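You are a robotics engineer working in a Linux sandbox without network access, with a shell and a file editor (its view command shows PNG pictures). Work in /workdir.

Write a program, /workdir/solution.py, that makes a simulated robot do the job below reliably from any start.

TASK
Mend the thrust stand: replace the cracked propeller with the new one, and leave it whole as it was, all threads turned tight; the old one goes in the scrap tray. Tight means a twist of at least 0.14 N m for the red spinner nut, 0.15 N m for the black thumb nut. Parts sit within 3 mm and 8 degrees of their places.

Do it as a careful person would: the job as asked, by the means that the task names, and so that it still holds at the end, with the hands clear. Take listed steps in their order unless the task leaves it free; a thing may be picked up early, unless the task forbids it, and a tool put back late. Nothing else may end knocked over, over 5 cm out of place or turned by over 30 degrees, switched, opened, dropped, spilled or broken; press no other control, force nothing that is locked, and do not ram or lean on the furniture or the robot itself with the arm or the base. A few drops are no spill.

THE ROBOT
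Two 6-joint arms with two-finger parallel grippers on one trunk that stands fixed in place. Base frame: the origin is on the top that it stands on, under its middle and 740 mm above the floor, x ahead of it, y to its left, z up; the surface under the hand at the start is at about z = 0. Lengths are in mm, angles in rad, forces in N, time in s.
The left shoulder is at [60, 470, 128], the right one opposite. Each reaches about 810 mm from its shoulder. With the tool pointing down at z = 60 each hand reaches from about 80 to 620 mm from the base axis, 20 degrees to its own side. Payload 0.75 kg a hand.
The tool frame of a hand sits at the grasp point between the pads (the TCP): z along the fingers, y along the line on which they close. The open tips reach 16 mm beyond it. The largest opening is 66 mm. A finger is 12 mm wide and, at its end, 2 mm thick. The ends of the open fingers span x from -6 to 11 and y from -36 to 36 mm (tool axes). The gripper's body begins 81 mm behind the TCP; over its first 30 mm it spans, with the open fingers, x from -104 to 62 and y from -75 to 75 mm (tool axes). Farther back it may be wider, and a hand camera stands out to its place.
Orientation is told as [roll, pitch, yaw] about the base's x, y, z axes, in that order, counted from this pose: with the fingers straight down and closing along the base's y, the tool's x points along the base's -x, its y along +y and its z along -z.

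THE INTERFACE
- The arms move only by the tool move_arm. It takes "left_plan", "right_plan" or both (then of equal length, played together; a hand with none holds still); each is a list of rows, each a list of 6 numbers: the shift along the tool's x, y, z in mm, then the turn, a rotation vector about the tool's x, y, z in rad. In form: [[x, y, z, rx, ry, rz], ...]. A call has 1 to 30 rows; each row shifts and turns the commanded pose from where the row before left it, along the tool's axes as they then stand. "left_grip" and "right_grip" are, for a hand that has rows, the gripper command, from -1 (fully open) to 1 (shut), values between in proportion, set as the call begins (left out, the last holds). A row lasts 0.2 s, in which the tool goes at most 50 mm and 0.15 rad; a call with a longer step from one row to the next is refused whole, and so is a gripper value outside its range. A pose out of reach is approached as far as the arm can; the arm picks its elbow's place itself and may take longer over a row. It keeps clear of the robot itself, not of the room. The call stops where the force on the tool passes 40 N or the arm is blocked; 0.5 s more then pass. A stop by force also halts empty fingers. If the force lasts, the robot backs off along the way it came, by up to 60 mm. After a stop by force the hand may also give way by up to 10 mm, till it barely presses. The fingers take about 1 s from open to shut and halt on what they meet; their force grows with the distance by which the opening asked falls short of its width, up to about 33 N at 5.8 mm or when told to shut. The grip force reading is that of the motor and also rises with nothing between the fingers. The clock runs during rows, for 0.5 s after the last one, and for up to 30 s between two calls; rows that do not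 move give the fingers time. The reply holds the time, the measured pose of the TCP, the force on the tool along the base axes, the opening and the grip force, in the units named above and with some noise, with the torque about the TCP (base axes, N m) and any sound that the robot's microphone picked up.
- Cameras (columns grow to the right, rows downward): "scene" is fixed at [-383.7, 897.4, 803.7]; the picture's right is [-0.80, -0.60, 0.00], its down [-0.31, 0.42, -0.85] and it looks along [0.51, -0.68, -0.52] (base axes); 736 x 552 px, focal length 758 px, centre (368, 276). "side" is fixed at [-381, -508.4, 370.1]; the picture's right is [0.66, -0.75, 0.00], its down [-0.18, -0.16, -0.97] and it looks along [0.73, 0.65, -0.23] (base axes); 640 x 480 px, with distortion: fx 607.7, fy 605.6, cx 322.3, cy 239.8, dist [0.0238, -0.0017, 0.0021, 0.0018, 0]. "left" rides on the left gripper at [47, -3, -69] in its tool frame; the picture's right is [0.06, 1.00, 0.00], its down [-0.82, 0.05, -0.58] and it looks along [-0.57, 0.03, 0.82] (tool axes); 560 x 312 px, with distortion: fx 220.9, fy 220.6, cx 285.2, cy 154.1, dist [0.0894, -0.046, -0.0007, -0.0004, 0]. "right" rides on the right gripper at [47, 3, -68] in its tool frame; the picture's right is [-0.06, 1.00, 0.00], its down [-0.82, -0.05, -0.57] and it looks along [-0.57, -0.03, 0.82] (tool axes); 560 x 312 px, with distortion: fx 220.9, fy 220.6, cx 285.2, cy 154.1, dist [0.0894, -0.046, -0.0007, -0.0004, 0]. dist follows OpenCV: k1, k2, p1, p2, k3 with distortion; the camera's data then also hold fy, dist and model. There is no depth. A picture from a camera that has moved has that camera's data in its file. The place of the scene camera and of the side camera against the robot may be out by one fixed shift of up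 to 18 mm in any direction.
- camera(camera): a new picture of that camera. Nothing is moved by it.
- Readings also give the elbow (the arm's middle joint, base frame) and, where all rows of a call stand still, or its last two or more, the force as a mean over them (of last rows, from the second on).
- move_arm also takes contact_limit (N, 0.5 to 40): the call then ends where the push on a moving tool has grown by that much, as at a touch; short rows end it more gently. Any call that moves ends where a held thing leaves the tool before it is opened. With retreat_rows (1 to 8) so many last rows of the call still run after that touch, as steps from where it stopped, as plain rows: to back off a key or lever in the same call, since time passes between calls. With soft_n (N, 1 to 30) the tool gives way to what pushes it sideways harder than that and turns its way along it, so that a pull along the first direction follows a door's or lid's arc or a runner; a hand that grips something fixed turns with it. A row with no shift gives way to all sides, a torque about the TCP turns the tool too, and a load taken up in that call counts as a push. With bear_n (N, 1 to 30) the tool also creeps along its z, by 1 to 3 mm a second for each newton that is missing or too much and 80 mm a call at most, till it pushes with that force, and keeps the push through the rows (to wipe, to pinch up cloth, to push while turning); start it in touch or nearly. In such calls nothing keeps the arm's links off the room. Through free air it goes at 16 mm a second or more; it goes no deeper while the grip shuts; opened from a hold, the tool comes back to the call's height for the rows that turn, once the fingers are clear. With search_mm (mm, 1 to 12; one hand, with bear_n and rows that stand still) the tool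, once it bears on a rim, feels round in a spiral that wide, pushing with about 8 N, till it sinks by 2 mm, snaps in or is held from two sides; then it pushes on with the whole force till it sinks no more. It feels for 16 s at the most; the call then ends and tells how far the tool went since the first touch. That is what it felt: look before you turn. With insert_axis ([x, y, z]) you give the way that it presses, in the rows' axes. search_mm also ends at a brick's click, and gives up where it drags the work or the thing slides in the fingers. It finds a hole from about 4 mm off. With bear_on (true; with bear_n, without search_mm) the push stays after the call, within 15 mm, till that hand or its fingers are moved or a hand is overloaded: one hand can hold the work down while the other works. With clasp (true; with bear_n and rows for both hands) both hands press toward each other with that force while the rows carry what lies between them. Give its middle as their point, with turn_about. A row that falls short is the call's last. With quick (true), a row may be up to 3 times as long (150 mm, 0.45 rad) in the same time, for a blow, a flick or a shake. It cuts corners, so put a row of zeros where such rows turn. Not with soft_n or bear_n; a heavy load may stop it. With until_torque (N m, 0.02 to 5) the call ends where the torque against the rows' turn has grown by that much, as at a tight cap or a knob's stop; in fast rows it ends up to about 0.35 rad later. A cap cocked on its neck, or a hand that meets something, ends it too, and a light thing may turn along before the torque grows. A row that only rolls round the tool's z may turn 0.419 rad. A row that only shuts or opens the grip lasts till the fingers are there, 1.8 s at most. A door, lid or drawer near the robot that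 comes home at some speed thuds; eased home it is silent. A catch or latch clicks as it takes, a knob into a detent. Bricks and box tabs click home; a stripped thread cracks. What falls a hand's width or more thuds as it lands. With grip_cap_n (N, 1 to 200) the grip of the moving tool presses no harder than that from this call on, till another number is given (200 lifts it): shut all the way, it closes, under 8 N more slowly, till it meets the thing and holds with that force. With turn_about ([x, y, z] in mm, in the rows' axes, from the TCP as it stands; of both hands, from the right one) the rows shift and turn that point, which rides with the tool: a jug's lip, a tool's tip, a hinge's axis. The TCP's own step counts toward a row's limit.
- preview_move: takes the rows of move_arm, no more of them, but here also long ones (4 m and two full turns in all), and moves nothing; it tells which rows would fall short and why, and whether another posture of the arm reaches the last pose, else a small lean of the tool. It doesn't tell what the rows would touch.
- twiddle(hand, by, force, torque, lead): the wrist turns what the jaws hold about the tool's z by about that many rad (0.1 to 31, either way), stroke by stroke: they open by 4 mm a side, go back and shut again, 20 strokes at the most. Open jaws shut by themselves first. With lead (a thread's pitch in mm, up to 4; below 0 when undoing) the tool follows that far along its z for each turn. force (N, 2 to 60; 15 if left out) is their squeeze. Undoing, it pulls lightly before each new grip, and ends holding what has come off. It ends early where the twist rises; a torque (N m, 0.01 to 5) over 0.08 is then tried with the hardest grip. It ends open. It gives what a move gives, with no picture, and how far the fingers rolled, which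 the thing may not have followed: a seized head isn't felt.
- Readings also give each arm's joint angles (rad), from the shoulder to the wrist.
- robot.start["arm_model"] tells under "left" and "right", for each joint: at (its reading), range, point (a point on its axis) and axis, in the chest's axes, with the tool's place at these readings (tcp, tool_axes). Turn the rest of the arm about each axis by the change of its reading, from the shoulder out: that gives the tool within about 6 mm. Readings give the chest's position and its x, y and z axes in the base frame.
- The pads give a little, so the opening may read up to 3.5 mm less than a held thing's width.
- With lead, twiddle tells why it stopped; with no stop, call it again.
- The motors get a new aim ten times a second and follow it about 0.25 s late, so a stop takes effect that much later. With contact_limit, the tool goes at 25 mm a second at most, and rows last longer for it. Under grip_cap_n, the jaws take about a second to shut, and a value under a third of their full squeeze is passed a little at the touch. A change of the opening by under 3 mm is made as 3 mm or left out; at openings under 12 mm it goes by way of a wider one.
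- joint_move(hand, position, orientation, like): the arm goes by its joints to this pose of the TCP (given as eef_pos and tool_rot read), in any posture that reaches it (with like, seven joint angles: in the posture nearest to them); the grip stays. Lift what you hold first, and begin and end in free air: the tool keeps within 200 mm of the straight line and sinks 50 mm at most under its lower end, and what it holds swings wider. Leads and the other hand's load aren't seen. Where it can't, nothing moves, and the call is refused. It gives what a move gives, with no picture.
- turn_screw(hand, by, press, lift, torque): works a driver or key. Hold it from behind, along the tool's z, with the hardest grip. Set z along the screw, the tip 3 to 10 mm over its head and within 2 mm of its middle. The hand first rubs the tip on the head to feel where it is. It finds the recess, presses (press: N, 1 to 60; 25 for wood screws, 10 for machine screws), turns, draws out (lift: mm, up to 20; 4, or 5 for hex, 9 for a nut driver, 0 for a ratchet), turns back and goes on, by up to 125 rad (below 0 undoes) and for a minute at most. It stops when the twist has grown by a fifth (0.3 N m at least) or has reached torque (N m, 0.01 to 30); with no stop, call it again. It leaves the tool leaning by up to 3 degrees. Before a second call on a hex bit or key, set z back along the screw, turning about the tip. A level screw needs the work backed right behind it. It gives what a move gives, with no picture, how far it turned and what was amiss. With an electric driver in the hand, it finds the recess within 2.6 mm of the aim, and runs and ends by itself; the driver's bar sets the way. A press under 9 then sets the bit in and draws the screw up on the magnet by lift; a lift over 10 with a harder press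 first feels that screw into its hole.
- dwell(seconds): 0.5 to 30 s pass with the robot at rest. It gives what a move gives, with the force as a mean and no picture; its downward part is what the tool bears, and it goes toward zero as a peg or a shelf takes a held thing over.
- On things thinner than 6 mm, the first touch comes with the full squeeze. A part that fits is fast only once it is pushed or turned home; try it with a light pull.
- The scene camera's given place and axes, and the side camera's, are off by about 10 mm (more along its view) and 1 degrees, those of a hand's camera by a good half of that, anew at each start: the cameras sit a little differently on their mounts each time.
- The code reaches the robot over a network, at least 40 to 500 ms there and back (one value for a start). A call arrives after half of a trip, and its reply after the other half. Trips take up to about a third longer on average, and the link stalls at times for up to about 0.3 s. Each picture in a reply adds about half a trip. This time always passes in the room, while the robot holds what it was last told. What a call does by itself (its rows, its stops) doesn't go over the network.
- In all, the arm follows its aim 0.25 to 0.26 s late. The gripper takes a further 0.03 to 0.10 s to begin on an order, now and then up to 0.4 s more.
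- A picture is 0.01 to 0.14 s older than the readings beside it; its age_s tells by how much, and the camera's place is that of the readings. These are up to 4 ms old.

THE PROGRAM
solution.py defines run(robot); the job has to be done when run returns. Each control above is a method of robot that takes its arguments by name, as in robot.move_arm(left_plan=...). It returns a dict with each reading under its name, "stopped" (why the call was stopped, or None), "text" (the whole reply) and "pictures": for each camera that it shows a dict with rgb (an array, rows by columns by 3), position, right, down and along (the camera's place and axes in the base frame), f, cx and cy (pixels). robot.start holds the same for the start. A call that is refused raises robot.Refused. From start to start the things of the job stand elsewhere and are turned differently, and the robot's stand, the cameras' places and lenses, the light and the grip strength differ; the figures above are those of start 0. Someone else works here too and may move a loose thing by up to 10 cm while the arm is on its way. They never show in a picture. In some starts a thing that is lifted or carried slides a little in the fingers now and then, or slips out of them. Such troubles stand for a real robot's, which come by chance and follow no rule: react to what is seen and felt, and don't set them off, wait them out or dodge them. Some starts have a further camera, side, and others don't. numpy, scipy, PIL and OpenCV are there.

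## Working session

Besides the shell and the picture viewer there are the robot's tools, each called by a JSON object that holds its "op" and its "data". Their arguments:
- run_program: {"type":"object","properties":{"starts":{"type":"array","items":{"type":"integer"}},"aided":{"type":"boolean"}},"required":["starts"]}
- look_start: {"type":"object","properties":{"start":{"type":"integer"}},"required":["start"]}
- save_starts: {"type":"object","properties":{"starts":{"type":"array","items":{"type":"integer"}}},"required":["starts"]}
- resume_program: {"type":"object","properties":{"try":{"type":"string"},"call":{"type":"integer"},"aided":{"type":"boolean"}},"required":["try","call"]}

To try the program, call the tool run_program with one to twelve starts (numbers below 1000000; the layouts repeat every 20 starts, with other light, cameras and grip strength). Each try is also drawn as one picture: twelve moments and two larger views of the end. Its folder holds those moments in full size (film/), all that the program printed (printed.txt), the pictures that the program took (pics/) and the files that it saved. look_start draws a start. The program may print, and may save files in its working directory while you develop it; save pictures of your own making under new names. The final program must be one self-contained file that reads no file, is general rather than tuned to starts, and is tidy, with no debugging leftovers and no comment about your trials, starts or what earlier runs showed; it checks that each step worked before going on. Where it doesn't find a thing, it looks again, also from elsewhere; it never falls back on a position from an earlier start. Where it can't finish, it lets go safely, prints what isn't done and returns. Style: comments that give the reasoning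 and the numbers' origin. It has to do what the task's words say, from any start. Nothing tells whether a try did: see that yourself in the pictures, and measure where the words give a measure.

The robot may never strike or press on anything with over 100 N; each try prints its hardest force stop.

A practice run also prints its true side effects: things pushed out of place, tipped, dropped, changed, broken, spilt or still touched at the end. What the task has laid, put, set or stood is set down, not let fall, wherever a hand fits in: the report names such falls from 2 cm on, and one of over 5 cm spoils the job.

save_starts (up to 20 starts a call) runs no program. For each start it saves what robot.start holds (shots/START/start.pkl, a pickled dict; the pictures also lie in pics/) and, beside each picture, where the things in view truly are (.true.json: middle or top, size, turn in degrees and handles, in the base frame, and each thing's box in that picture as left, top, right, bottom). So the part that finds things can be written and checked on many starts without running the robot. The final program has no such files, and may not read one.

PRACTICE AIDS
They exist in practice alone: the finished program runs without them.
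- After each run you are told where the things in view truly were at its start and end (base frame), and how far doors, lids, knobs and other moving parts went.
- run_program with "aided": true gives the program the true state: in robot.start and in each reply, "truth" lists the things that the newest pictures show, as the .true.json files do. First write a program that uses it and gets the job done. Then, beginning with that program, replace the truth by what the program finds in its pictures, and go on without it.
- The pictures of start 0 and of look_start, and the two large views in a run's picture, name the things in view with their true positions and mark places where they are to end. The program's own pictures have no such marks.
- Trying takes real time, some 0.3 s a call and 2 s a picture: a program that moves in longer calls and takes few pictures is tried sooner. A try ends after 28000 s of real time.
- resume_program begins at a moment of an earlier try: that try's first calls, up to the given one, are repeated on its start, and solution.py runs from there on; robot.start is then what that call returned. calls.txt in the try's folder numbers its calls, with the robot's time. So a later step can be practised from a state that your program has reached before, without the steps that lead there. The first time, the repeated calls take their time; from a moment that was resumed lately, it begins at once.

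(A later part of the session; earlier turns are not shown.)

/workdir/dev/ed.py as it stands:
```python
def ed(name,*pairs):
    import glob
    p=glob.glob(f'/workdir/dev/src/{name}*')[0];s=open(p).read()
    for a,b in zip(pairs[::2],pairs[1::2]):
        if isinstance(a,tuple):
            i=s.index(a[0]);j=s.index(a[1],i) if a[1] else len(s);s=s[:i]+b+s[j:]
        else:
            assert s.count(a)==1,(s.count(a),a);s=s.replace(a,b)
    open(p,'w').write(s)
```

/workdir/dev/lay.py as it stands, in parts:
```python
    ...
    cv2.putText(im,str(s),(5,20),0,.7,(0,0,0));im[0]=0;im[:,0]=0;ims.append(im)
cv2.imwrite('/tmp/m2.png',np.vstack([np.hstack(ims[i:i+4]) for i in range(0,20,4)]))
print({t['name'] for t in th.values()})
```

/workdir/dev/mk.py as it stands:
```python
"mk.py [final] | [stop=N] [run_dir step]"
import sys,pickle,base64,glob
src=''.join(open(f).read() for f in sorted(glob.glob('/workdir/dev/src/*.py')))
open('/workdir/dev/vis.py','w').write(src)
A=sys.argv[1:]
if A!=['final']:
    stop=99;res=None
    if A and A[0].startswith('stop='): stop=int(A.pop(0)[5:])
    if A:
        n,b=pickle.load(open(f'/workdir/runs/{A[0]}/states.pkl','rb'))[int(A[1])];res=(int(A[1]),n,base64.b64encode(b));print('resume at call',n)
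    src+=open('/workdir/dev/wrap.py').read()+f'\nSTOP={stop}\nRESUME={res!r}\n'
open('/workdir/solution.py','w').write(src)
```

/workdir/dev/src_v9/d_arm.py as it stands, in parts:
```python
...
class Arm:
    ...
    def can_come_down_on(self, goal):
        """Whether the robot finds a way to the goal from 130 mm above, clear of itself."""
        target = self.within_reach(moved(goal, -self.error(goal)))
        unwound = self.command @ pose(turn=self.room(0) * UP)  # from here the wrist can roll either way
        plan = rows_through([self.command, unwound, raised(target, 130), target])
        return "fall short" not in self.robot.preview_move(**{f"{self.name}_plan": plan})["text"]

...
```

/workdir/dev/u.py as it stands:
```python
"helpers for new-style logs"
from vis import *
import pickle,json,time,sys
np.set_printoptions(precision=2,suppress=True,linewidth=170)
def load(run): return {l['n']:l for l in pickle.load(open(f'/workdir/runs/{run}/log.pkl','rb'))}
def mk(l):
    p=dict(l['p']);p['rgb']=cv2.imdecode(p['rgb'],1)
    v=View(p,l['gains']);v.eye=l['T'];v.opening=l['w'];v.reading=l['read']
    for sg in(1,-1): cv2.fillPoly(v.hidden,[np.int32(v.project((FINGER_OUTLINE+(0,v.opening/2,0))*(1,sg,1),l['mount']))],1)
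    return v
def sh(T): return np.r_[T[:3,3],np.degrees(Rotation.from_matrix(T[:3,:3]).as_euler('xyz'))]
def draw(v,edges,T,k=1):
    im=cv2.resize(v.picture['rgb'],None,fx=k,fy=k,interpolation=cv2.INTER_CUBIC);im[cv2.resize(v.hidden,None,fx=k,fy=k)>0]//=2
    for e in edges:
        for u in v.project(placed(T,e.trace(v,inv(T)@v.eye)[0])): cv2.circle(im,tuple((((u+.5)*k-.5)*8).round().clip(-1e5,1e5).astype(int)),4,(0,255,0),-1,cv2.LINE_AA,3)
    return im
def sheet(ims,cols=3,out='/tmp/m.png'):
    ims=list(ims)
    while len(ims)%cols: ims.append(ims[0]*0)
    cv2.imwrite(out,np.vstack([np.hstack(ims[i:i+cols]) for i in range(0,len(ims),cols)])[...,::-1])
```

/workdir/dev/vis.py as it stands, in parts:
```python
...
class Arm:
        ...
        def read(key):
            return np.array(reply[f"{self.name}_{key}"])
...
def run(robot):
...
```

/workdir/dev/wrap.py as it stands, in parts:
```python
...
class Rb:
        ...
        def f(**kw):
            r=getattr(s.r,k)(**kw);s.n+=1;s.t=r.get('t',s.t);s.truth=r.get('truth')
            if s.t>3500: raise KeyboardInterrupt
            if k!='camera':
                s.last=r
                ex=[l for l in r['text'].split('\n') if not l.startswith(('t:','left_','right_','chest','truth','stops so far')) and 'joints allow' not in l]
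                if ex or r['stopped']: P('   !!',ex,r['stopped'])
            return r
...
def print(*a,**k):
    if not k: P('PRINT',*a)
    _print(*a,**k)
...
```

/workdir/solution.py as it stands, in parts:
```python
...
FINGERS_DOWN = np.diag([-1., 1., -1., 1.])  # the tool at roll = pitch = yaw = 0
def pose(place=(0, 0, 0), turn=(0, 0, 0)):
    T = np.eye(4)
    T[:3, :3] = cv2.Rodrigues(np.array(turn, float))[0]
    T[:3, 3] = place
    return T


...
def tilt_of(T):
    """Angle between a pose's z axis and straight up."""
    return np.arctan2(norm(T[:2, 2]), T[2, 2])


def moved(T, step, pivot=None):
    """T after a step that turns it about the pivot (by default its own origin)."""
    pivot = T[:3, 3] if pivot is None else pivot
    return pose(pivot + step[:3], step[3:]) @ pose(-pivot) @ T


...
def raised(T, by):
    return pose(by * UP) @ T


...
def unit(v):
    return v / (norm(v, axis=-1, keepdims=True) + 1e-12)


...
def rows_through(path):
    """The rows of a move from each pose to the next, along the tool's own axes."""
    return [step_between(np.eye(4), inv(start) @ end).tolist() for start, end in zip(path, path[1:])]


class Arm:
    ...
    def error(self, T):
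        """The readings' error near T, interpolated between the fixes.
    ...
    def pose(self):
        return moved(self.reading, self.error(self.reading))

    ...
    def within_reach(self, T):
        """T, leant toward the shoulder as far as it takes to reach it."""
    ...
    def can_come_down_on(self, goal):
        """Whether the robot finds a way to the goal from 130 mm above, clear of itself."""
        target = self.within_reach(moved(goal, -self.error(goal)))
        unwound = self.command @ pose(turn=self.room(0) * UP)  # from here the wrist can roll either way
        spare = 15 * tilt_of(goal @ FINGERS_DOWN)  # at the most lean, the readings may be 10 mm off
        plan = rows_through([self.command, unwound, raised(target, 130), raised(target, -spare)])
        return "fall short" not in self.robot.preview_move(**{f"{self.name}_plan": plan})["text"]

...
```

{"op": "resume_program", "data": {"try": "043_start169", "call": 121}}

```text
start 169: the program ran to its end; ended at 254 s after 57 calls; force stops 0; side effects: none; picture: runs/055_start169/film.png
truly, at the start (base frame, mm): new propeller middle [265.0, -325.0, 23.0], turned -86.0 degrees; propeller washer middle [265.0, -50.0, 65.0], turned -90.0 degrees; yellow wire guard middle [265.0, -50.0, 77.0], turned -90.0 degrees; red spinner nut middle [265.0, -50.0, 82.0], turned -90.0 degrees; black thumb nut middle [265.0, 62.0, 83.0], turned -90.0 degrees; black thumb nut middle [265.0, -162.0, 83.0], turned -90.0 degrees; cracked propeller middle [265.0, -50.0, 55.0], turned -90.0 degrees; scrap top [322.0, 232.0, 4.0], turned -94.0 degrees; scrap tray middle [322.0, 232.0, 14.0], turned -94.0 degrees; thrust stand leaflet middle [531.0, -115.0, 133.0], turned -99.0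 degrees
truly, at the end (base frame, mm): new propeller middle [265.0, -325.0, 23.0], turned -86.0 degrees; propeller washer middle [265.0, -50.0, 65.0], turned -90.0 degrees; yellow wire guard middle [265.0, -50.0, 77.0], turned -90.0 degrees; red spinner nut middle [265.0, -50.0, 82.0], turned -90.0 degrees; black thumb nut middle [265.0, 62.0, 83.0], turned -90.0 degrees; black thumb nut middle [195.0, -308.0, 9.0], turned -137.0 degrees; cracked propeller middle [265.0, -50.0, 55.0], turned -90.0 degrees; scrap top [322.0, 232.0, 4.0], turned -94.0 degrees; scrap tray middle [322.0, 232.0, 14.0], turned -94.0 degrees; bench power supply middle [350.0, -570.0, 45.0], turned -90.0 degrees; thrust stand leaflet middle [531.0, -115.0, 133.0], turned -99.0 degrees
right thumb nut: the fingers did not meet it
end 178 253.7 real 137
```

```bash
cd /workdir/dev; grep -v "measure\| go " ../runs/055_start169/dbg.txt | cut -c1-150 | tail -32
```

```text
[121 0] ######## step 0 right thumb nut
[121 0] == pick_up right thumb nut
[130 193] found right thumb nut [  99.3 -292.    10.7 -178.5   90.     0. ] 
[132 196] found right thumb nut [  92.8 -303.3    9.9 -178.9   90.     0. ] 
[133 196]    !! ["right hand would fall short: row 3 (row 3: the arm would meet the robot's body; short by 61.0 mm and 0.0 rad; no clear posture reach
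[134 196]    !! ['every row is in reach'] None
[134 196] GRIP right thumb nut [  70.7 -300.1   19.4  -19.2  -32.9    9.6] clear 39
[137 202]    confirm right thumb nut True 
[139 204]    confirm right thumb nut True 
[140 205]    !! ["right hand out of reach, approached as far as the arm can: row 3 (row 3: the arm would meet the robot's body; short by 3.0 mm and 0.
[141 206]    !! ["right hand out of reach, approached as far as the arm can: row 1 (row 1: the arm would meet the robot's body; short by 10.0 mm and 0
[142 207]    !! ["right hand out of reach, approached as far as the arm can: row 1 (row 1: the arm would meet the robot's body; short by 11.0 mm and 0
[143 207]    !! ["right hand out of reach, approached as far as the arm can: row 1 (row 1: the arm would meet the robot's body; short by 10.0 mm and 0
[144 209] PRINT right thumb nut: the fingers did not meet it
[146 213] == pick_up right thumb nut
[148 215] found right thumb nut [  98.  -297.8    3.3    0.    51.   -76. ] 
[149 215]    !! ['every row is in reach'] None
[149 215] GRIP right thumb nut [ 102.8 -307.7   22.    12.5   -7.3   92.1] clear 7
[152 223]    confirm right thumb nut True 
[154 224]    confirm right thumb nut True 
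[157 229]    closed right thumb nut 22.9 32.9 [ -7.2   0.   19.5   0.  -42.    0. ] 
[161 232]    hold right thumb nut [ -7.9  -0.1  19.5   0.  -42.2  -0. ] hits 58 share 0.60 world [-153.  -255.    23.1   19.2  -48.    76.9] 
[161 232] == park right thumb nut
[161 232] spot right thumb nut [ 190. -305.]
[165 238]    !! ['every row is in reach'] None
[168 242]    hold right thumb nut [ -7.7  -0.2  19.1   0.1 -42.5  -0. ] hits 69 share 0.71 world [ -65.9 -258.3   30.1    0.2   -8.1    0.3] 
[178 254]    confirm right thumb nut True 
[178 254] ######## step 1 left thumb nut
```

```bash
cd /workdir/dev; python - <<'E'
from ed import ed
ed('d_','''        spare = 15 * tilt_of(goal @ FINGERS_DOWN)  # at the most lean, the readings may be 10 mm off
        plan = rows_through([self.command, unwound, raised(target, 130), raised(target, -spare)])
''','''        plan = rows_through([self.command, unwound, raised(target, 130), target])
''','''        target = self.within_reach(moved(goal, -self.error(goal)))
        unwound''','''        # At the most lean the readings may be 10 mm off, so the goal is tried that much nearer.
        spare = 15 * tilt_of(goal @ FINGERS_DOWN) * unit((self.shoulder - goal[:3, 3]) * (1, 1, 0))
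        target = self.within_reach(pose(spare) @ moved(goal, -self.error(goal)))
        unwound''')
E
python mk.py stop=1 043_start169 0; echo "
RESUME=(0,121,RESUME[2]);PATCH='p=job.nuts[0];p.mounted=p.screwed=False;p.pose=upright((190,-303,0));job.active=job.right;job.right.command=job.right.reading;job.left.command=job.left.reading'" >> ../solution.py
```

```text
resume at call 53
```

{"op": "resume_program", "data": {"try": "043_start169", "call": 121}}

```text
start 169: the program ran to its end; ended at 233 s after 46 calls; force stops 0; side effects: none; picture: runs/056_start169/film.png
truly, at the start (base frame, mm): new propeller middle [265.0, -325.0, 23.0], turned -86.0 degrees; propeller washer middle [265.0, -50.0, 65.0], turned -90.0 degrees; yellow wire guard middle [265.0, -50.0, 77.0], turned -90.0 degrees; red spinner nut middle [265.0, -50.0, 82.0], turned -90.0 degrees; black thumb nut middle [265.0, 62.0, 83.0], turned -90.0 degrees; black thumb nut middle [265.0, -162.0, 83.0], turned -90.0 degrees; cracked propeller middle [265.0, -50.0, 55.0], turned -90.0 degrees; scrap top [322.0, 232.0, 4.0], turned -94.0 degrees; scrap tray middle [322.0, 232.0, 14.0], turned -94.0 degrees; thrust stand leaflet middle [531.0, -115.0, 133.0], turned -99.0 degrees
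truly, at the end (base frame, mm): new propeller middle [265.0, -325.0, 23.0], turned -86.0 degrees; propeller washer middle [265.0, -50.0, 65.0], turned -90.0 degrees; yellow wire guard middle [265.0, -50.0, 77.0], turned -90.0 degrees; red spinner nut middle [265.0, -50.0, 82.0], turned -90.0 degrees; black thumb nut middle [265.0, 62.0, 83.0], turned -90.0 degrees; black thumb nut middle [198.0, -307.0, 9.0], turned -120.0 degrees; cracked propeller middle [265.0, -50.0, 55.0], turned -90.0 degrees; scrap top [322.0, 232.0, 4.0], turned -94.0 degrees; scrap tray middle [322.0, 232.0, 14.0], turned -94.0 degrees; bench power supply middle [350.0, -570.0, 45.0], turned -90.0 degrees; thrust stand leaflet middle [531.0, -115.0, 133.0], turned -99.0 degrees
end 167 232.9 real 113
```

```bash
cd /workdir/dev; grep -v "measure\| go " ../runs/056_start169/dbg.txt | cut -c1-150 | tail -32
```

```text
[121 0] ######## step 0 right thumb nut
[121 0] == pick_up right thumb nut
[130 193] found right thumb nut [  99.7 -292.    10.7 -178.9   90.     0. ] 
[132 196] found right thumb nut [  92.9 -303.2   10.  -179.    90.     0. ] 
[133 196]    !! ["right hand would fall short: row 3 (row 3: the arm would meet the robot's body; short by 63.0 mm and 0.0 rad; no clear posture reach
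[134 196]    !! ["right hand would fall short: row 3 (row 3: the arm would meet the robot's body; short by 34.0 mm and 0.0 rad; no clear posture reach
[135 196]    !! ['every row is in reach'] None
[135 196] GRIP right thumb nut [  73.7 -299.9   20.4  -17.7  -24.7    6.7] clear 38
[138 201]    confirm right thumb nut True 
[140 202]    confirm right thumb nut True 
[145 209]    closed right thumb nut 22.5 32.9 [-11.9   0.   20.1   0.5 -64.1  -0. ] 
[149 212]    hold right thumb nut [-13.4  -0.3  19.8   0.5 -64.   -0. ] hits 7 share 0.06 world [-161.7 -264.1   26.5  -90.3  -74.4   90.3] 
[149 212] == park right thumb nut
[149 212] spot right thumb nut [ 190. -305.]
[153 216]    !! ['every row is in reach'] None
[156 220]    hold right thumb nut [-13.1  -0.3  19.6   0.5 -63.7  -0. ] hits 74 share 0.89 world [ -66.7 -258.    36.2    0.   -29.2    0.1] 
[167 233]    confirm right thumb nut True 
[167 233] ######## step 1 left thumb nut
```

```bash
cd /workdir/dev; cp -r src src_v10; python mk.py final; cd ..; cp solution.py dev/final_v10.py; awk 'length>120' solution.py | wc -l; wc -l solution.py
```

```text
0
1410 solution.py
```

{"op": "run_program", "data": {"starts": [300,301,302,303,304,305,306,307,308,309,310,311]}}

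```text
start 300: the program ran to its end; ended at 1161 s after 758 calls; force stops 0; side effects: none; picture: runs/057_start300/film.png
truly, at the start (base frame, mm): new propeller middle [265.0, -225.0, 23.0], turned -86.0 degrees; propeller washer middle [265.0, 50.0, 65.0], turned -90.0 degrees; yellow wire guard middle [265.0, 50.0, 77.0], turned -90.0 degrees; red spinner nut middle [265.0, 50.0, 82.0], turned -90.0 degrees; black thumb nut middle [265.0, 162.0, 83.0], turned -90.0 degrees; black thumb nut middle [265.0, -62.0, 83.0], turned -90.0 degrees; cracked propeller middle [265.0, 50.0, 55.0], turned -90.0 degrees; scrap top [273.0, 321.0, 4.0], turned -82.0 degrees; thrust stand leaflet middle [496.0, 178.0, 133.0], turned -95.0 degrees; scrap tray middle [273.0, 321.0, 14.0], turned -82.0 degrees
truly, at the end (base frame, mm): new propeller middle [265.0, 49.0, 55.0], turned -90.0 degrees; propeller washer middle [265.0, 50.0, 65.0], turned -109.0 degrees; yellow wire guard middle [265.0, 50.0, 77.0], turned -90.0 degrees; red spinner nut middle [265.0, 50.0, 82.0], turned 1.0 degrees; black thumb nut middle [265.0, 162.0, 83.0], turned -32.0 degrees; black thumb nut middle [265.0, -62.0, 83.0], turned -157.0 degrees; cracked propeller middle [270.0, 312.0, 9.0], turned -83.0 degrees; scrap top [273.0, 321.0, 4.0], turned -82.0 degrees; scrap tray middle [273.0, 321.0, 14.0], turned -82.0 degrees; bench power supply middle [350.0, -470.0, 45.0], turned -90.0 degrees; thrust stand leaflet middle [496.0, 178.0, 133.0], turned -95.0 degrees
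washer: it is no longer where it was seen
The propeller is replaced and all three nuts are tight.

start 301: the program ran to its end; ended at 1138 s after 755 calls; force stops 0; side effects: none; picture: runs/057_start301/film.png
truly, at the start (base frame, mm): new propeller middle [315.0, -375.0, 23.0], turned -86.0 degrees; propeller washer middle [315.0, -100.0, 65.0], turned -90.0 degrees; yellow wire guard middle [315.0, -100.0, 77.0], turned -90.0 degrees; red spinner nut middle [315.0, -100.0, 82.0], turned -90.0 degrees; black thumb nut middle [315.0, 12.0, 83.0], turned -90.0 degrees; black thumb nut middle [315.0, -212.0, 83.0], turned -90.0 degrees; cracked propeller middle [315.0, -100.0, 55.0], turned -90.0 degrees; scrap top [229.0, 219.0, 4.0], turned -83.0 degrees; scrap tray middle [229.0, 219.0, 14.0], turned -83.0 degrees; thrust stand leaflet middle [558.0, -150.0, 133.0], turned -94.0 degrees
truly, at the end (base frame, mm): new propeller middle [315.0, -100.0, 55.0], turned -89.0 degrees; propeller washer middle [315.0, -101.0, 65.0], turned -90.0 degrees; yellow wire guard middle [314.0, -101.0, 77.0], turned -90.0 degrees; red spinner nut middle [315.0, -100.0, 82.0], turned -116.0 degrees; black thumb nut middle [315.0, 12.0, 83.0], turned -29.0 degrees; black thumb nut middle [315.0, -212.0, 83.0], turned -140.0 degrees; cracked propeller middle [229.0, 219.0, 9.0], turned -82.0 degrees; scrap top [229.0, 219.0, 4.0], turned -83.0 degrees; scrap tray middle [229.0, 219.0, 14.0], turned -83.0 degrees; bench power supply middle [400.0, -620.0, 45.0], turned -90.0 degrees; thrust stand leaflet middle [558.0, -150.0, 133.0], turned -94.0 degrees
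The propeller is replaced and all three nuts are tight.

start 302: the program ran to its end; ended at 1347 s after 749 calls; force stops 0; side effects: none; picture: runs/057_start302/film.png
truly, at the start (base frame, mm): new propeller middle [265.0, -325.0, 23.0], turned -86.0 degrees; propeller washer middle [265.0, -50.0, 65.0], turned -90.0 degrees; yellow wire guard middle [265.0, -50.0, 77.0], turned -90.0 degrees; red spinner nut middle [265.0, -50.0, 82.0], turned -90.0 degrees; black thumb nut middle [265.0, 62.0, 83.0], turned -90.0 degrees; black thumb nut middle [265.0, -162.0, 83.0], turned -90.0 degrees; cracked propeller middle [265.0, -50.0, 55.0], turned -90.0 degrees; scrap top [173.0, 258.0, 4.0], turned -70.0 degrees; scrap tray middle [173.0, 258.0, 14.0], turned -70.0 degrees; thrust stand leaflet middle [576.0, -44.0, 133.0], turned -103.0 degrees; bench power supply middle [350.0, -570.0, 45.0], turned -90.0 degrees
truly, at the end (base frame, mm): new propeller middle [265.0, -50.0, 55.0], turned -90.0 degrees; propeller washer middle [265.0, -50.0, 65.0], turned -90.0 degrees; yellow wire guard middle [264.0, -50.0, 77.0], turned -90.0 degrees; red spinner nut middle [265.0, -50.0, 82.0], turned -115.0 degrees; black thumb nut middle [265.0, 62.0, 83.0], turned -39.0 degrees; black thumb nut middle [265.0, -162.0, 83.0], turned -141.0 degrees; cracked propeller middle [176.0, 256.0, 9.0], turned -69.0 degrees; scrap top [173.0, 258.0, 4.0], turned -70.0 degrees; scrap tray middle [173.0, 258.0, 14.0], turned -70.0 degrees; bench power supply middle [350.0, -570.0, 45.0], turned -90.0 degrees
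The propeller is replaced and all three nuts are tight.

start 303: the program ran to its end; ended at 1213 s after 743 calls; force stops 0; side effects: none; picture: runs/057_start303/film.png
truly, at the start (base frame, mm): new propeller middle [265.0, -225.0, 23.0], turned -86.0 degrees; propeller washer middle [265.0, 50.0, 65.0], turned -90.0 degrees; yellow wire guard middle [265.0, 50.0, 77.0], turned -90.0 degrees; red spinner nut middle [265.0, 50.0, 82.0], turned -90.0 degrees; black thumb nut middle [265.0, 162.0, 83.0], turned -90.0 degrees; black thumb nut middle [265.0, -62.0, 83.0], turned -90.0 degrees; cracked propeller middle [265.0, 50.0, 55.0], turned -90.0 degrees; scrap top [171.0, 278.0, 4.0], turned 39.0 degrees; scrap tray middle [171.0, 278.0, 14.0], turned 39.0 degrees; thrust stand leaflet middle [587.0, 156.0, 133.0], turned -96.0 degrees
truly, at the end (base frame, mm): new propeller middle [265.0, 50.0, 55.0], turned -90.0 degrees; propeller washer middle [265.0, 50.0, 65.0], turned -90.0 degrees; yellow wire guard middle [265.0, 50.0, 77.0], turned -90.0 degrees; red spinner nut middle [265.0, 50.0, 82.0], turned -3.0 degrees; black thumb nut middle [265.0, 162.0, 83.0], turned -30.0 degrees; black thumb nut middle [265.0, -62.0, 83.0], turned -156.0 degrees; cracked propeller middle [166.0, 274.0, 9.0], turned -141.0 degrees; scrap top [171.0, 278.0, 4.0], turned 39.0 degrees; scrap tray middle [171.0, 278.0, 14.0], turned 39.0 degrees; bench power supply middle [350.0, -470.0, 45.0], turned -90.0 degrees; thrust stand leaflet middle [587.0, 156.0, 133.0], turned -96.0 degrees
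The propeller is replaced and all three nuts are tight.

start 304: the program ran to its end; ended at 1133 s after 776 calls; force stops 0; side effects: none; picture: runs/057_start304/film.png
truly, at the start (base frame, mm): new propeller middle [315.0, -275.0, 23.0], turned -86.0 degrees; propeller washer middle [315.0, 0.0, 65.0], turned -90.0 degrees; yellow wire guard middle [315.0, 0.0, 77.0], turned -90.0 degrees; red spinner nut middle [315.0, 0.0, 82.0], turned -90.0 degrees; black thumb nut middle [315.0, 112.0, 83.0], turned -90.0 degrees; black thumb nut middle [315.0, -112.0, 83.0], turned -90.0 degrees; cracked propeller middle [315.0, 0.0, 55.0], turned -90.0 degrees; scrap top [297.0, 233.0, 4.0], turned -164.0 degrees; scrap tray middle [297.0, 233.0, 14.0], turned -164.0 degrees; thrust stand leaflet middle [578.0, 90.0, 133.0], turned -100.0 degrees
truly, at the end (base frame, mm): new propeller middle [316.0, 0.0, 55.0], turned -90.0 degrees; propeller washer middle [315.0, 0.0, 65.0], turned -91.0 degrees; yellow wire guard middle [314.0, 0.0, 77.0], turned -90.0 degrees; red spinner nut middle [315.0, 0.0, 82.0], turned -112.0 degrees; black thumb nut middle [315.0, 112.0, 83.0], turned -55.0 degrees; black thumb nut middle [315.0, -112.0, 83.0], turned -141.0 degrees; cracked propeller middle [300.0, 232.0, 9.0], turned 17.0 degrees; scrap top [297.0, 233.0, 4.0], turned -164.0 degrees; scrap tray middle [297.0, 233.0, 14.0], turned -164.0 degrees; bench power supply middle [400.0, -520.0, 45.0], turned -90.0 degrees; thrust stand leaflet middle [578.0, 90.0, 133.0], turned -100.0 degrees
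The propeller is replaced and all three nuts are tight.

start 305: the program ran to its end; ended at 1175 s after 758 calls; force stops 0; side effects: none; picture: runs/057_start305/film.png
truly, at the start (base frame, mm): new propeller middle [265.0, -325.0, 23.0], turned -86.0 degrees; propeller washer middle [265.0, -50.0, 65.0], turned -90.0 degrees; yellow wire guard middle [265.0, -50.0, 77.0], turned -90.0 degrees; red spinner nut middle [265.0, -50.0, 82.0], turned -90.0 degrees; black thumb nut middle [265.0, 62.0, 83.0], turned -90.0 degrees; black thumb nut middle [265.0, -162.0, 83.0], turned -90.0 degrees; cracked propeller middle [265.0, -50.0, 55.0], turned -90.0 degrees; scrap top [318.0, 227.0, 4.0], turned -67.0 degrees; scrap tray middle [318.0, 227.0, 14.0], turned -67.0 degrees; thrust stand leaflet middle [586.0, -52.0, 133.0], turned -88.0 degrees
truly, at the end (base frame, mm): new propeller middle [265.0, -49.0, 55.0], turned -90.0 degrees; propeller washer middle [265.0, -50.0, 65.0], turned -89.0 degrees; yellow wire guard middle [264.0, -50.0, 77.0], turned -90.0 degrees; red spinner nut middle [265.0, -50.0, 82.0], turned -117.0 degrees; black thumb nut middle [265.0, 62.0, 83.0], turned -29.0 degrees; black thumb nut middle [265.0, -162.0, 83.0], turned -158.0 degrees; cracked propeller middle [319.0, 219.0, 9.0], turned -67.0 degrees; scrap top [318.0, 227.0, 4.0], turned -67.0 degrees; scrap tray middle [318.0, 227.0, 14.0], turned -67.0 degrees; bench power supply middle [350.0, -570.0, 45.0], turned -90.0 degrees
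guard: the fingers did not meet it
right thumb nut: it is no longer where it was seen
The propeller is replaced and all three nuts are tight.

start 306: the program ran to its end; ended at 1091 s after 739 calls; force stops 0; side effects: none; picture: runs/057_start306/film.png
truly, at the start (base frame, mm): new propeller middle [265.0, -375.0, 23.0], turned -86.0 degrees; propeller washer middle [265.0, -100.0, 65.0], turned -90.0 degrees; yellow wire guard middle [265.0, -100.0, 77.0], turned -90.0 degrees; red spinner nut middle [265.0, -100.0, 82.0], turned -90.0 degrees; black thumb nut middle [265.0, 12.0, 83.0], turned -90.0 degrees; black thumb nut middle [265.0, -212.0, 83.0], turned -90.0 degrees; cracked propeller middle [265.0, -100.0, 55.0], turned -90.0 degrees; scrap top [346.0, 206.0, 4.0], turned -123.0 degrees; scrap tray middle [346.0, 206.0, 14.0], turned -123.0 degrees; thrust stand leaflet middle [601.0, -33.0, 133.0], turned -95.0 degrees; bench power supply middle [350.0, -620.0, 45.0], turned -90.0 degrees
truly, at the end (base frame, mm): new propeller middle [265.0, -100.0, 55.0], turned -90.0 degrees; propeller washer middle [265.0, -100.0, 65.0], turned -89.0 degrees; yellow wire guard middle [265.0, -100.0, 77.0], turned -90.0 degrees; red spinner nut middle [265.0, -100.0, 82.0], turned -116.0 degrees; black thumb nut middle [265.0, 12.0, 83.0], turned -42.0 degrees; black thumb nut middle [265.0, -212.0, 83.0], turned -126.0 degrees; cracked propeller middle [344.0, 199.0, 9.0], turned -124.0 degrees; scrap top [346.0, 206.0, 4.0], turned -123.0 degrees; scrap tray middle [346.0, 206.0, 14.0], turned -123.0 degrees; bench power supply middle [350.0, -620.0, 45.0], turned -90.0 degrees
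The propeller is replaced and all three nuts are tight.

start 307: the program ran to its end; ended at 1152 s after 822 calls; force stops 0; side effects: none; picture: runs/057_start307/film.png
truly, at the start (base frame, mm): new propeller middle [265.0, -375.0, 23.0], turned -86.0 degrees; propeller washer middle [265.0, -100.0, 65.0], turned -90.0 degrees; yellow wire guard middle [265.0, -100.0, 77.0], turned -90.0 degrees; red spinner nut middle [265.0, -100.0, 82.0], turned -90.0 degrees; black thumb nut middle [265.0, 12.0, 83.0], turned -90.0 degrees; black thumb nut middle [265.0, -212.0, 83.0], turned -90.0 degrees; cracked propeller middle [265.0, -100.0, 55.0], turned -90.0 degrees; scrap top [350.0, 184.0, 4.0], turned -90.0 degrees; thrust stand leaflet middle [598.0, -234.0, 133.0], turned -91.0 degrees; scrap tray middle [350.0, 184.0, 14.0], turned -90.0 degrees; bench power supply middle [350.0, -620.0, 45.0], turned -90.0 degrees
truly, at the end (base frame, mm): new propeller middle [265.0, -99.0, 55.0], turned -90.0 degrees; propeller washer middle [265.0, -100.0, 65.0], turned -90.0 degrees; yellow wire guard middle [265.0, -99.0, 77.0], turned -90.0 degrees; red spinner nut middle [265.0, -100.0, 82.0], turned -70.0 degrees; black thumb nut middle [265.0, 12.0, 83.0], turned -31.0 degrees; black thumb nut middle [265.0, -212.0, 83.0], turned -122.0 degrees; cracked propeller middle [348.0, 175.0, 9.0], turned -90.0 degrees; scrap top [350.0, 184.0, 4.0], turned -90.0 degrees; scrap tray middle [350.0, 184.0, 14.0], turned -90.0 degrees; bench power supply middle [350.0, -620.0, 45.0], turned -90.0 degrees; thrust stand leaflet middle [598.0, -234.0, 133.0], turned -91.0 degrees
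spinner nut: it is no longer where it was seen
spinner nut: the fingers did not meet it
spinner nut: it sits askew in the fingers
The propeller is replaced and all three nuts are tight.

start 308: the program ran to its end; ended at 1151 s after 755 calls; force stops 0; side effects: none; picture: runs/057_start308/film.png
truly, at the start (base frame, mm): new propeller middle [265.0, -325.0, 23.0], turned -86.0 degrees; propeller washer middle [265.0, -50.0, 65.0], turned -90.0 degrees; yellow wire guard middle [265.0, -50.0, 77.0], turned -90.0 degrees; red spinner nut middle [265.0, -50.0, 82.0], turned -90.0 degrees; black thumb nut middle [265.0, 62.0, 83.0], turned -90.0 degrees; black thumb nut middle [265.0, -162.0, 83.0], turned -90.0 degrees; cracked propeller middle [265.0, -50.0, 55.0], turned -90.0 degrees; scrap top [238.0, 256.0, 4.0], turned -54.0 degrees; thrust stand leaflet middle [526.0, 70.0, 133.0], turned -95.0 degrees; scrap tray middle [238.0, 256.0, 14.0], turned -54.0 degrees
truly, at the end (base frame, mm): new propeller middle [265.0, -50.0, 55.0], turned -90.0 degrees; propeller washer middle [265.0, -50.0, 65.0], turned -89.0 degrees; yellow wire guard middle [264.0, -50.0, 77.0], turned -90.0 degrees; red spinner nut middle [265.0, -50.0, 82.0], turned -116.0 degrees; black thumb nut middle [265.0, 62.0, 83.0], turned -41.0 degrees; black thumb nut middle [265.0, -162.0, 83.0], turned -142.0 degrees; cracked propeller middle [239.0, 252.0, 9.0], turned -53.0 degrees; scrap top [238.0, 256.0, 4.0], turned -54.0 degrees; scrap tray middle [238.0, 256.0, 14.0], turned -54.0 degrees; bench power supply middle [350.0, -570.0, 45.0], turned -90.0 degrees; thrust stand leaflet middle [526.0, 70.0, 133.0], turned -95.0 degrees
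The propeller is replaced and all three nuts are tight.

start 309: the program ran to its end; ended at 1214 s after 733 calls; force stops 0; side effects: none; picture: runs/057_start309/film.png
truly, at the start (base frame, mm): new propeller middle [265.0, -325.0, 23.0], turned -86.0 degrees; propeller washer middle [265.0, -50.0, 65.0], turned -90.0 degrees; yellow wire guard middle [265.0, -50.0, 77.0], turned -90.0 degrees; red spinner nut middle [265.0, -50.0, 82.0], turned -90.0 degrees; black thumb nut middle [265.0, 62.0, 83.0], turned -90.0 degrees; black thumb nut middle [265.0, -162.0, 83.0], turned -90.0 degrees; cracked propeller middle [265.0, -50.0, 55.0], turned -90.0 degrees; scrap top [322.0, 232.0, 4.0], turned -94.0 degrees; scrap tray middle [322.0, 232.0, 14.0], turned -94.0 degrees; thrust stand leaflet middle [531.0, -115.0, 133.0], turned -99.0 degrees
truly, at the end (base frame, mm): new propeller middle [265.0, -50.0, 55.0], turned -90.0 degrees; propeller washer middle [265.0, -49.0, 65.0], turned -89.0 degrees; yellow wire guard middle [265.0, -50.0, 77.0], turned -90.0 degrees; red spinner nut middle [265.0, -50.0, 82.0], turned -117.0 degrees; black thumb nut middle [265.0, 62.0, 83.0], turned -35.0 degrees; black thumb nut middle [265.0, -162.0, 83.0], turned -142.0 degrees; cracked propeller middle [320.0, 221.0, 9.0], turned -94.0 degrees; scrap top [322.0, 231.0, 4.0], turned -94.0 degrees; scrap tray middle [322.0, 231.0, 14.0], turned -94.0 degrees; bench power supply middle [350.0, -570.0, 45.0], turned -90.0 degrees; thrust stand leaflet middle [531.0, -115.0, 133.0], turned -99.0 degrees
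The propeller is replaced and all three nuts are tight.

start 310: the program ran to its end; ended at 1092 s after 762 calls; force stops 0; side effects: none; picture: runs/057_start310/film.png
truly, at the start (base frame, mm): new propeller middle [265.0, -325.0, 23.0], turned -86.0 degrees; propeller washer middle [265.0, -50.0, 65.0], turned -90.0 degrees; yellow wire guard middle [265.0, -50.0, 77.0], turned -90.0 degrees; red spinner nut middle [265.0, -50.0, 82.0], turned -90.0 degrees; black thumb nut middle [265.0, 62.0, 83.0], turned -90.0 degrees; black thumb nut middle [265.0, -162.0, 83.0], turned -90.0 degrees; cracked propeller middle [265.0, -50.0, 55.0], turned -90.0 degrees; scrap top [175.0, 241.0, 4.0], turned -93.0 degrees; thrust stand leaflet middle [532.0, -143.0, 133.0], turned -102.0 degrees; scrap tray middle [175.0, 241.0, 14.0], turned -93.0 degrees
truly, at the end (base frame, mm): new propeller middle [265.0, -50.0, 55.0], turned -90.0 degrees; propeller washer middle [265.0, -50.0, 65.0], turned -90.0 degrees; yellow wire guard middle [264.0, -49.0, 77.0], turned -90.0 degrees; red spinner nut middle [265.0, -50.0, 82.0], turned -115.0 degrees; black thumb nut middle [265.0, 62.0, 83.0], turned -16.0 degrees; black thumb nut middle [265.0, -162.0, 83.0], turned -141.0 degrees; cracked propeller middle [175.0, 238.0, 9.0], turned -93.0 degrees; scrap top [175.0, 241.0, 4.0], turned -93.0 degrees; scrap tray middle [175.0, 241.0, 14.0], turned -93.0 degrees; bench power supply middle [350.0, -570.0, 45.0], turned -90.0 degrees; thrust stand leaflet middle [532.0, -143.0, 133.0], turned -102.0 degrees
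guard: the fingers did not meet it
The propeller is replaced and all three nuts are tight.

start 311: the program ran to its end; ended at 1082 s after 736 calls; force stops 0; side effects: none; picture: runs/057_start311/film.png
truly, at the start (base frame, mm): new propeller middle [265.0, -325.0, 23.0], turned -86.0 degrees; propeller washer middle [265.0, -50.0, 65.0], turned -90.0 degrees; yellow wire guard middle [265.0, -50.0, 77.0], turned -90.0 degrees; red spinner nut middle [265.0, -50.0, 82.0], turned -90.0 degrees; black thumb nut middle [265.0, 62.0, 83.0], turned -90.0 degrees; black thumb nut middle [265.0, -162.0, 83.0], turned -90.0 degrees; cracked propeller middle [265.0, -50.0, 55.0], turned -90.0 degrees; scrap top [168.0, 239.0, 4.0], turned -65.0 degrees; thrust stand leaflet middle [540.0, -35.0, 133.0], turned -102.0 degrees; scrap tray middle [168.0, 239.0, 14.0], turned -65.0 degrees
truly, at the end (base frame, mm): new propeller middle [265.0, -50.0, 55.0], turned -90.0 degrees; propeller washer middle [265.0, -50.0, 65.0], turned -89.0 degrees; yellow wire guard middle [265.0, -49.0, 77.0], turned -90.0 degrees; red spinner nut middle [265.0, -50.0, 82.0], turned -113.0 degrees; black thumb nut middle [265.0, 62.0, 83.0], turned -32.0 degrees; black thumb nut middle [265.0, -162.0, 83.0], turned -142.0 degrees; cracked propeller middle [170.0, 236.0, 9.0], turned -65.0 degrees; scrap top [168.0, 239.0, 4.0], turned -65.0 degrees; scrap tray middle [168.0, 239.0, 14.0], turned -65.0 degrees; bench power supply middle [350.0, -570.0, 45.0], turned -90.0 degrees
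The propeller is replaced and all three nuts are tight.
```

```bash
cd /workdir/dev; cat > t1.py <<'E'
from u import *
import os
def pics(run): return sorted((int(f.split('_')[0]),f) for f in os.listdir(f'../runs/{run}/pics') if f.endswith('png'))
def tile(run,n,f):
    im=cv2.resize(cv2.imread(f'../runs/{run}/pics/{f}')[...,::-1],None,fx=.6,fy=.6,interpolation=cv2.INTER_AREA);cv2.putText(im,f'{run[-3:]}:{n}',(5,15),0,.5,(255,0,0),2);return im
r='057_start307';sheet([tile(r,n,f) for n,f in pics(r) if 470<n<590][:25],5)
sheet([tile(r,n,f) for r in('057_start305','057_start310') for n,f in [p for p in pics(r) if 555<p[0]<640][:10]],5,'/tmp/m2.png')
E
python t1.py
```

```text
(no output)
```

View /tmp/m.png

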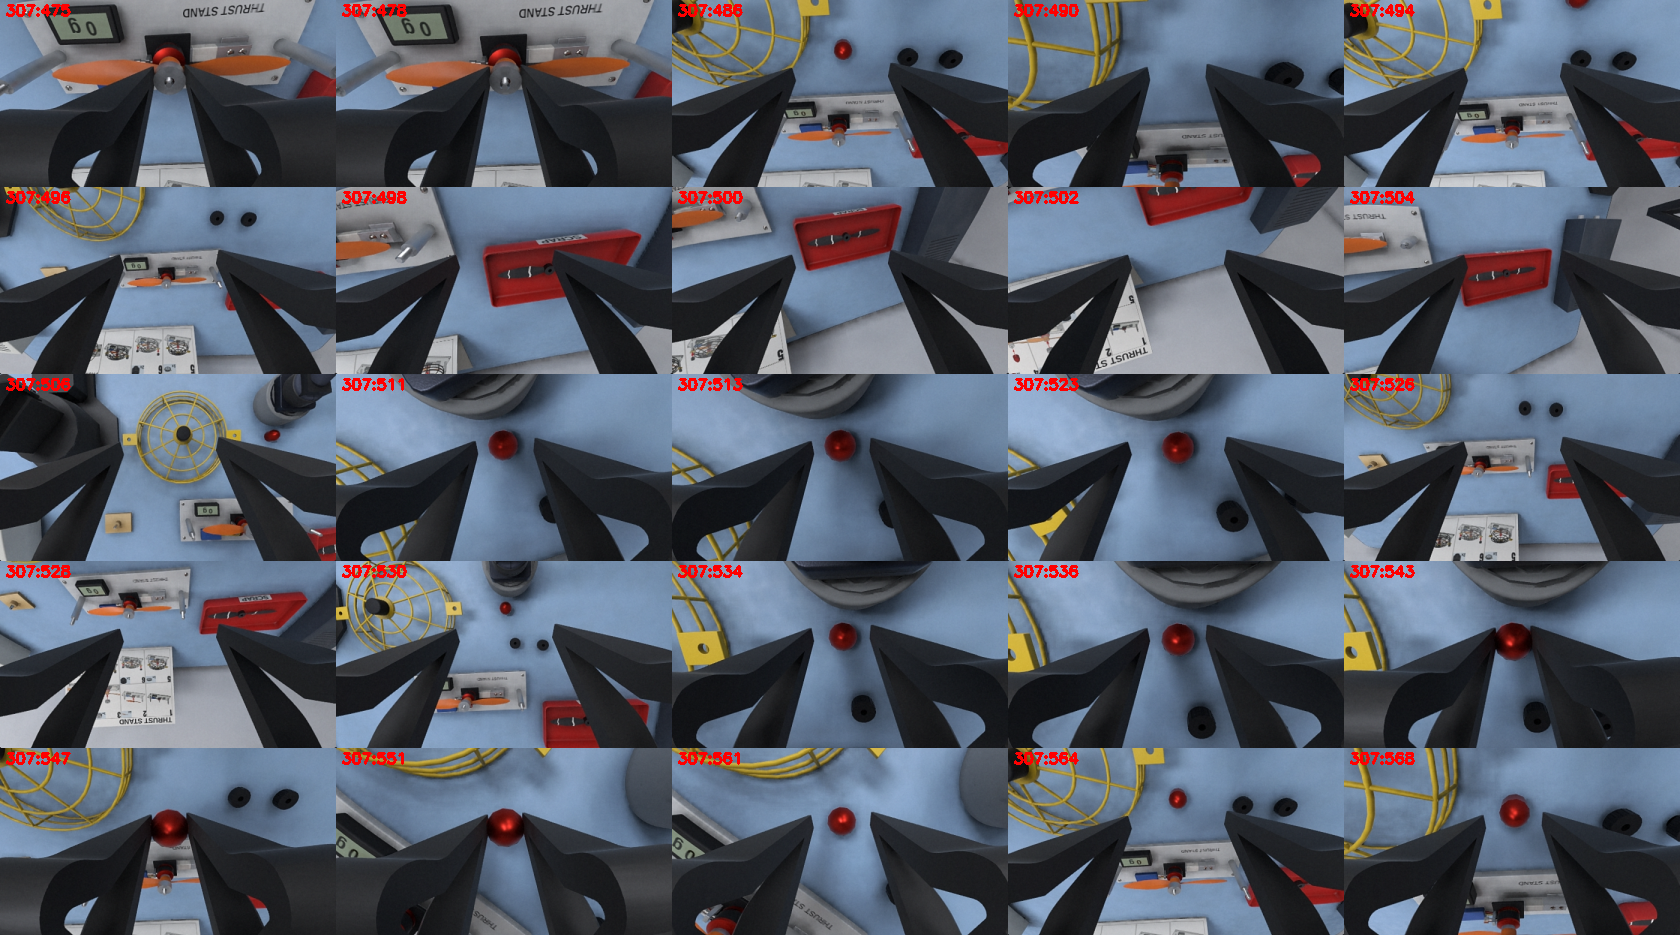

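View /tmp/m2.png

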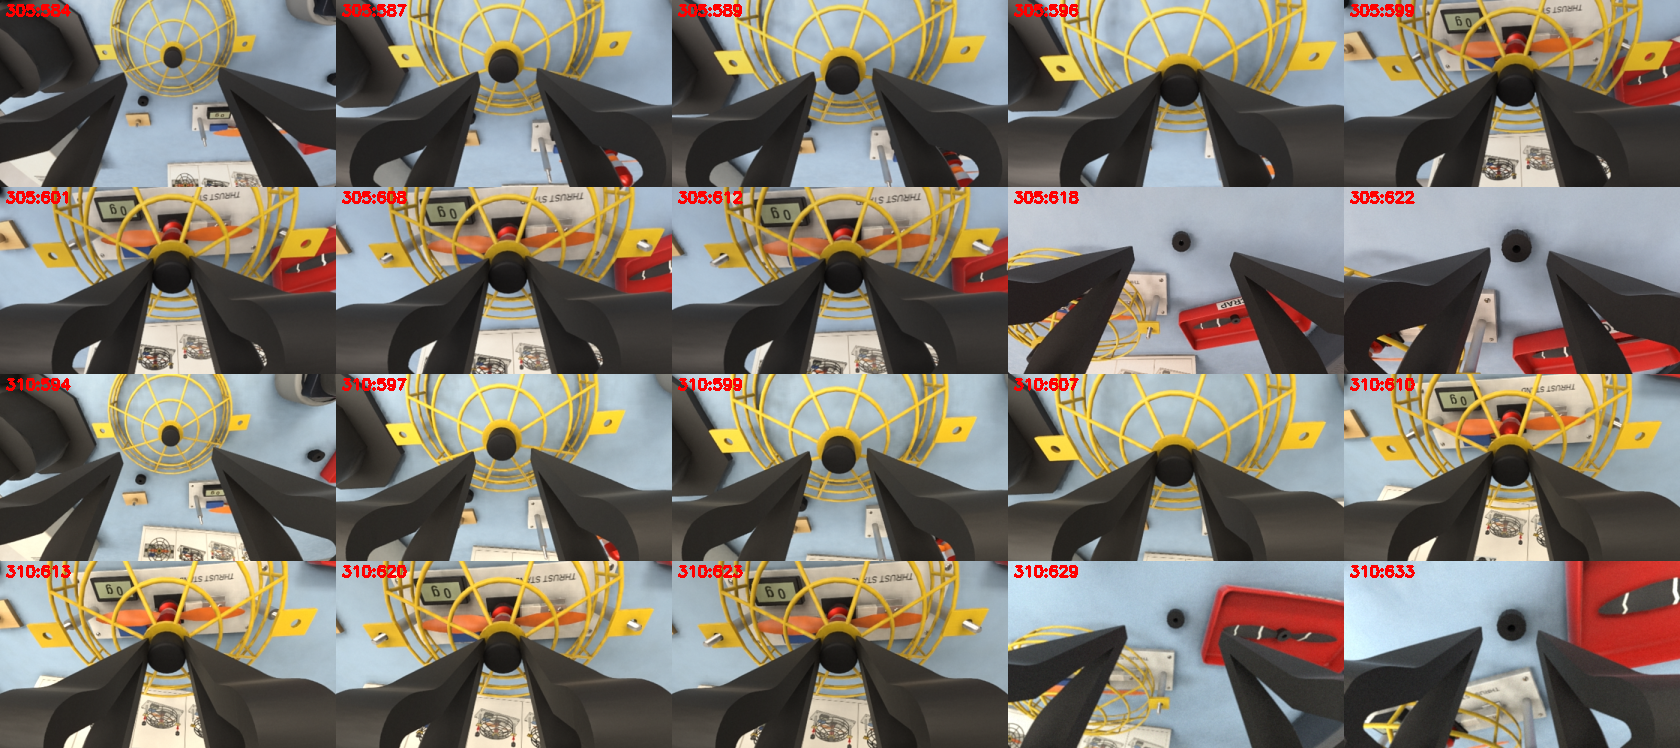

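```bash
cd /workdir/dev; cat >> t1.py <<'E'
sheet([tile(r,n,f) for r in('057_start305','057_start310') for n,f in [p for p in pics(r) if 225<p[0]<300][:10]],5,'/tmp/m2.png')
E
python t1.py; grep -l "guard: the fingers did not" ../runs/0[2-5]*/printed.txt; grep -h -B9 "guard: the fingers did not" ../runs/0[3-4]*/dbg.txt | cut -c1-160 | tail -42
```

```text
../runs/022_start40/printed.txt
../runs/057_start305/printed.txt
../runs/057_start310/printed.txt
```

View /tmp/m2.png

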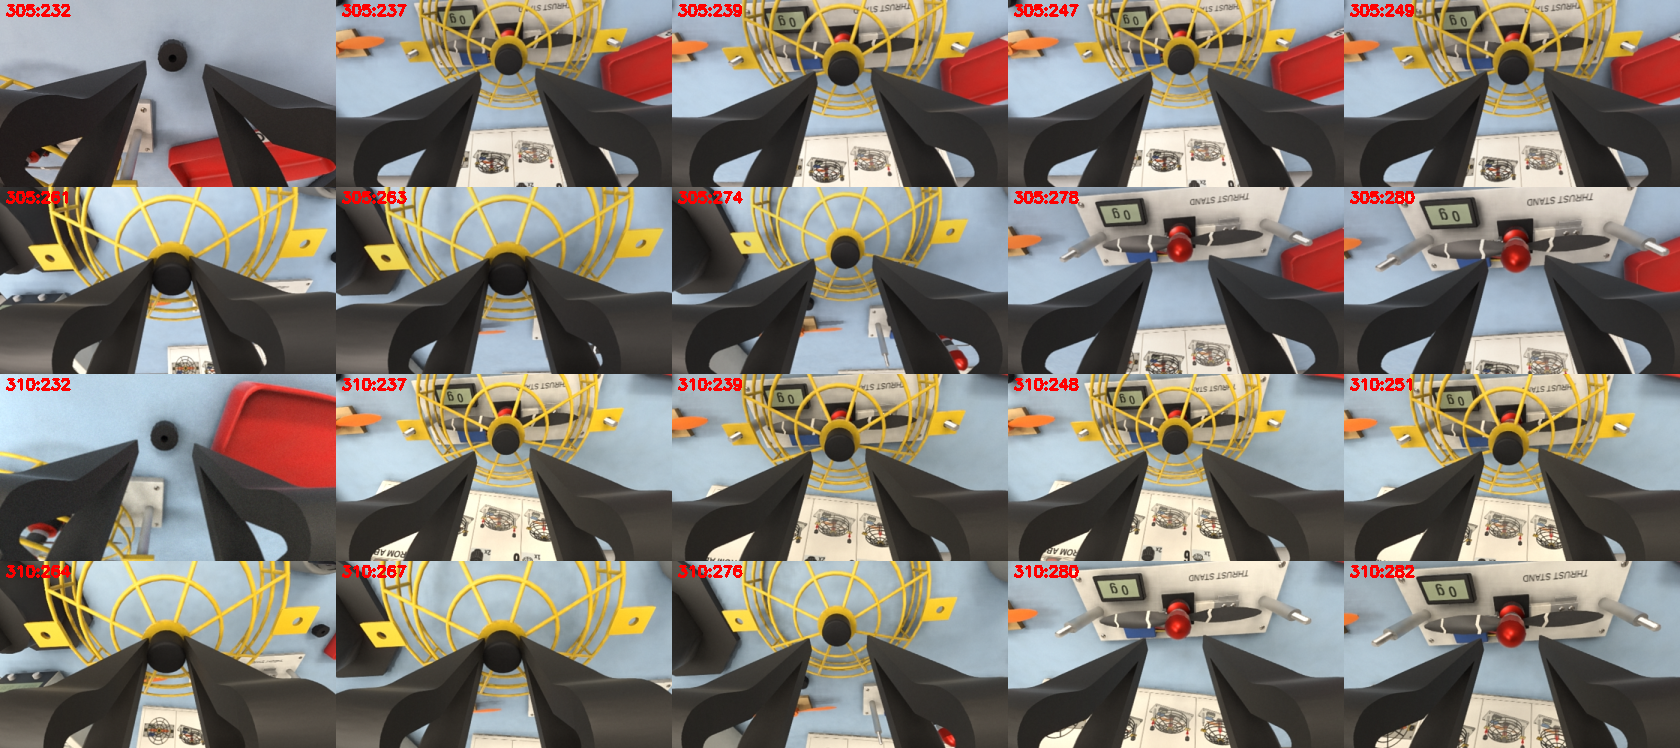

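```bash
cd /workdir/dev; python - <<'E'
import os
for r in('057_start305','057_start310'):
    pics=sorted(int(f.split('_')[0]) for f in os.listdir(f'../runs/{r}/pics') if f.endswith('png') and not f.startswith('000'))
    L=open(f'../runs/{r}/calls.txt').read().split('\n');cams=[int(l.split()[0]) for l in L if 'camera' in l]
    c=dict(zip(pics,cams))[239];print(r,L[c-1:c+10])
E
cat > ../solution.py <<'E'
def run(robot):
    print([l for l in robot.start["text"].split("\n") if not l.startswith(("left", "chest"))])
    for _ in range(3):
        r = robot.dwell(seconds=.5)
        print(r["right_gripper_width"], r["right_gripper_force"], r["right_contact_force"], r["right_eef_pos"])
E
```

```text
057_start305 ['202 333.6 s camera', '203 335.2 s move_arm', '204 336.5 s move_arm', '205 337.8 s move_arm', '206 339.3 s move_arm', '207 340.8 s move_arm', '208 342.3 s move_arm', '209 343.4 s move_arm', '210 343.5 s camera', '211 345.4 s move_arm', '212 345.5 s camera']
057_start310 ['203 312.5 s camera', '204 314.1 s move_arm', '205 315.2 s move_arm', '206 316.4 s move_arm', '207 317.9 s move_arm', '208 319.3 s move_arm', '209 320.6 s move_arm', '210 322.0 s move_arm', '211 323.0 s move_arm', '212 323.1 s camera', '213 324.8 s move_arm']
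```

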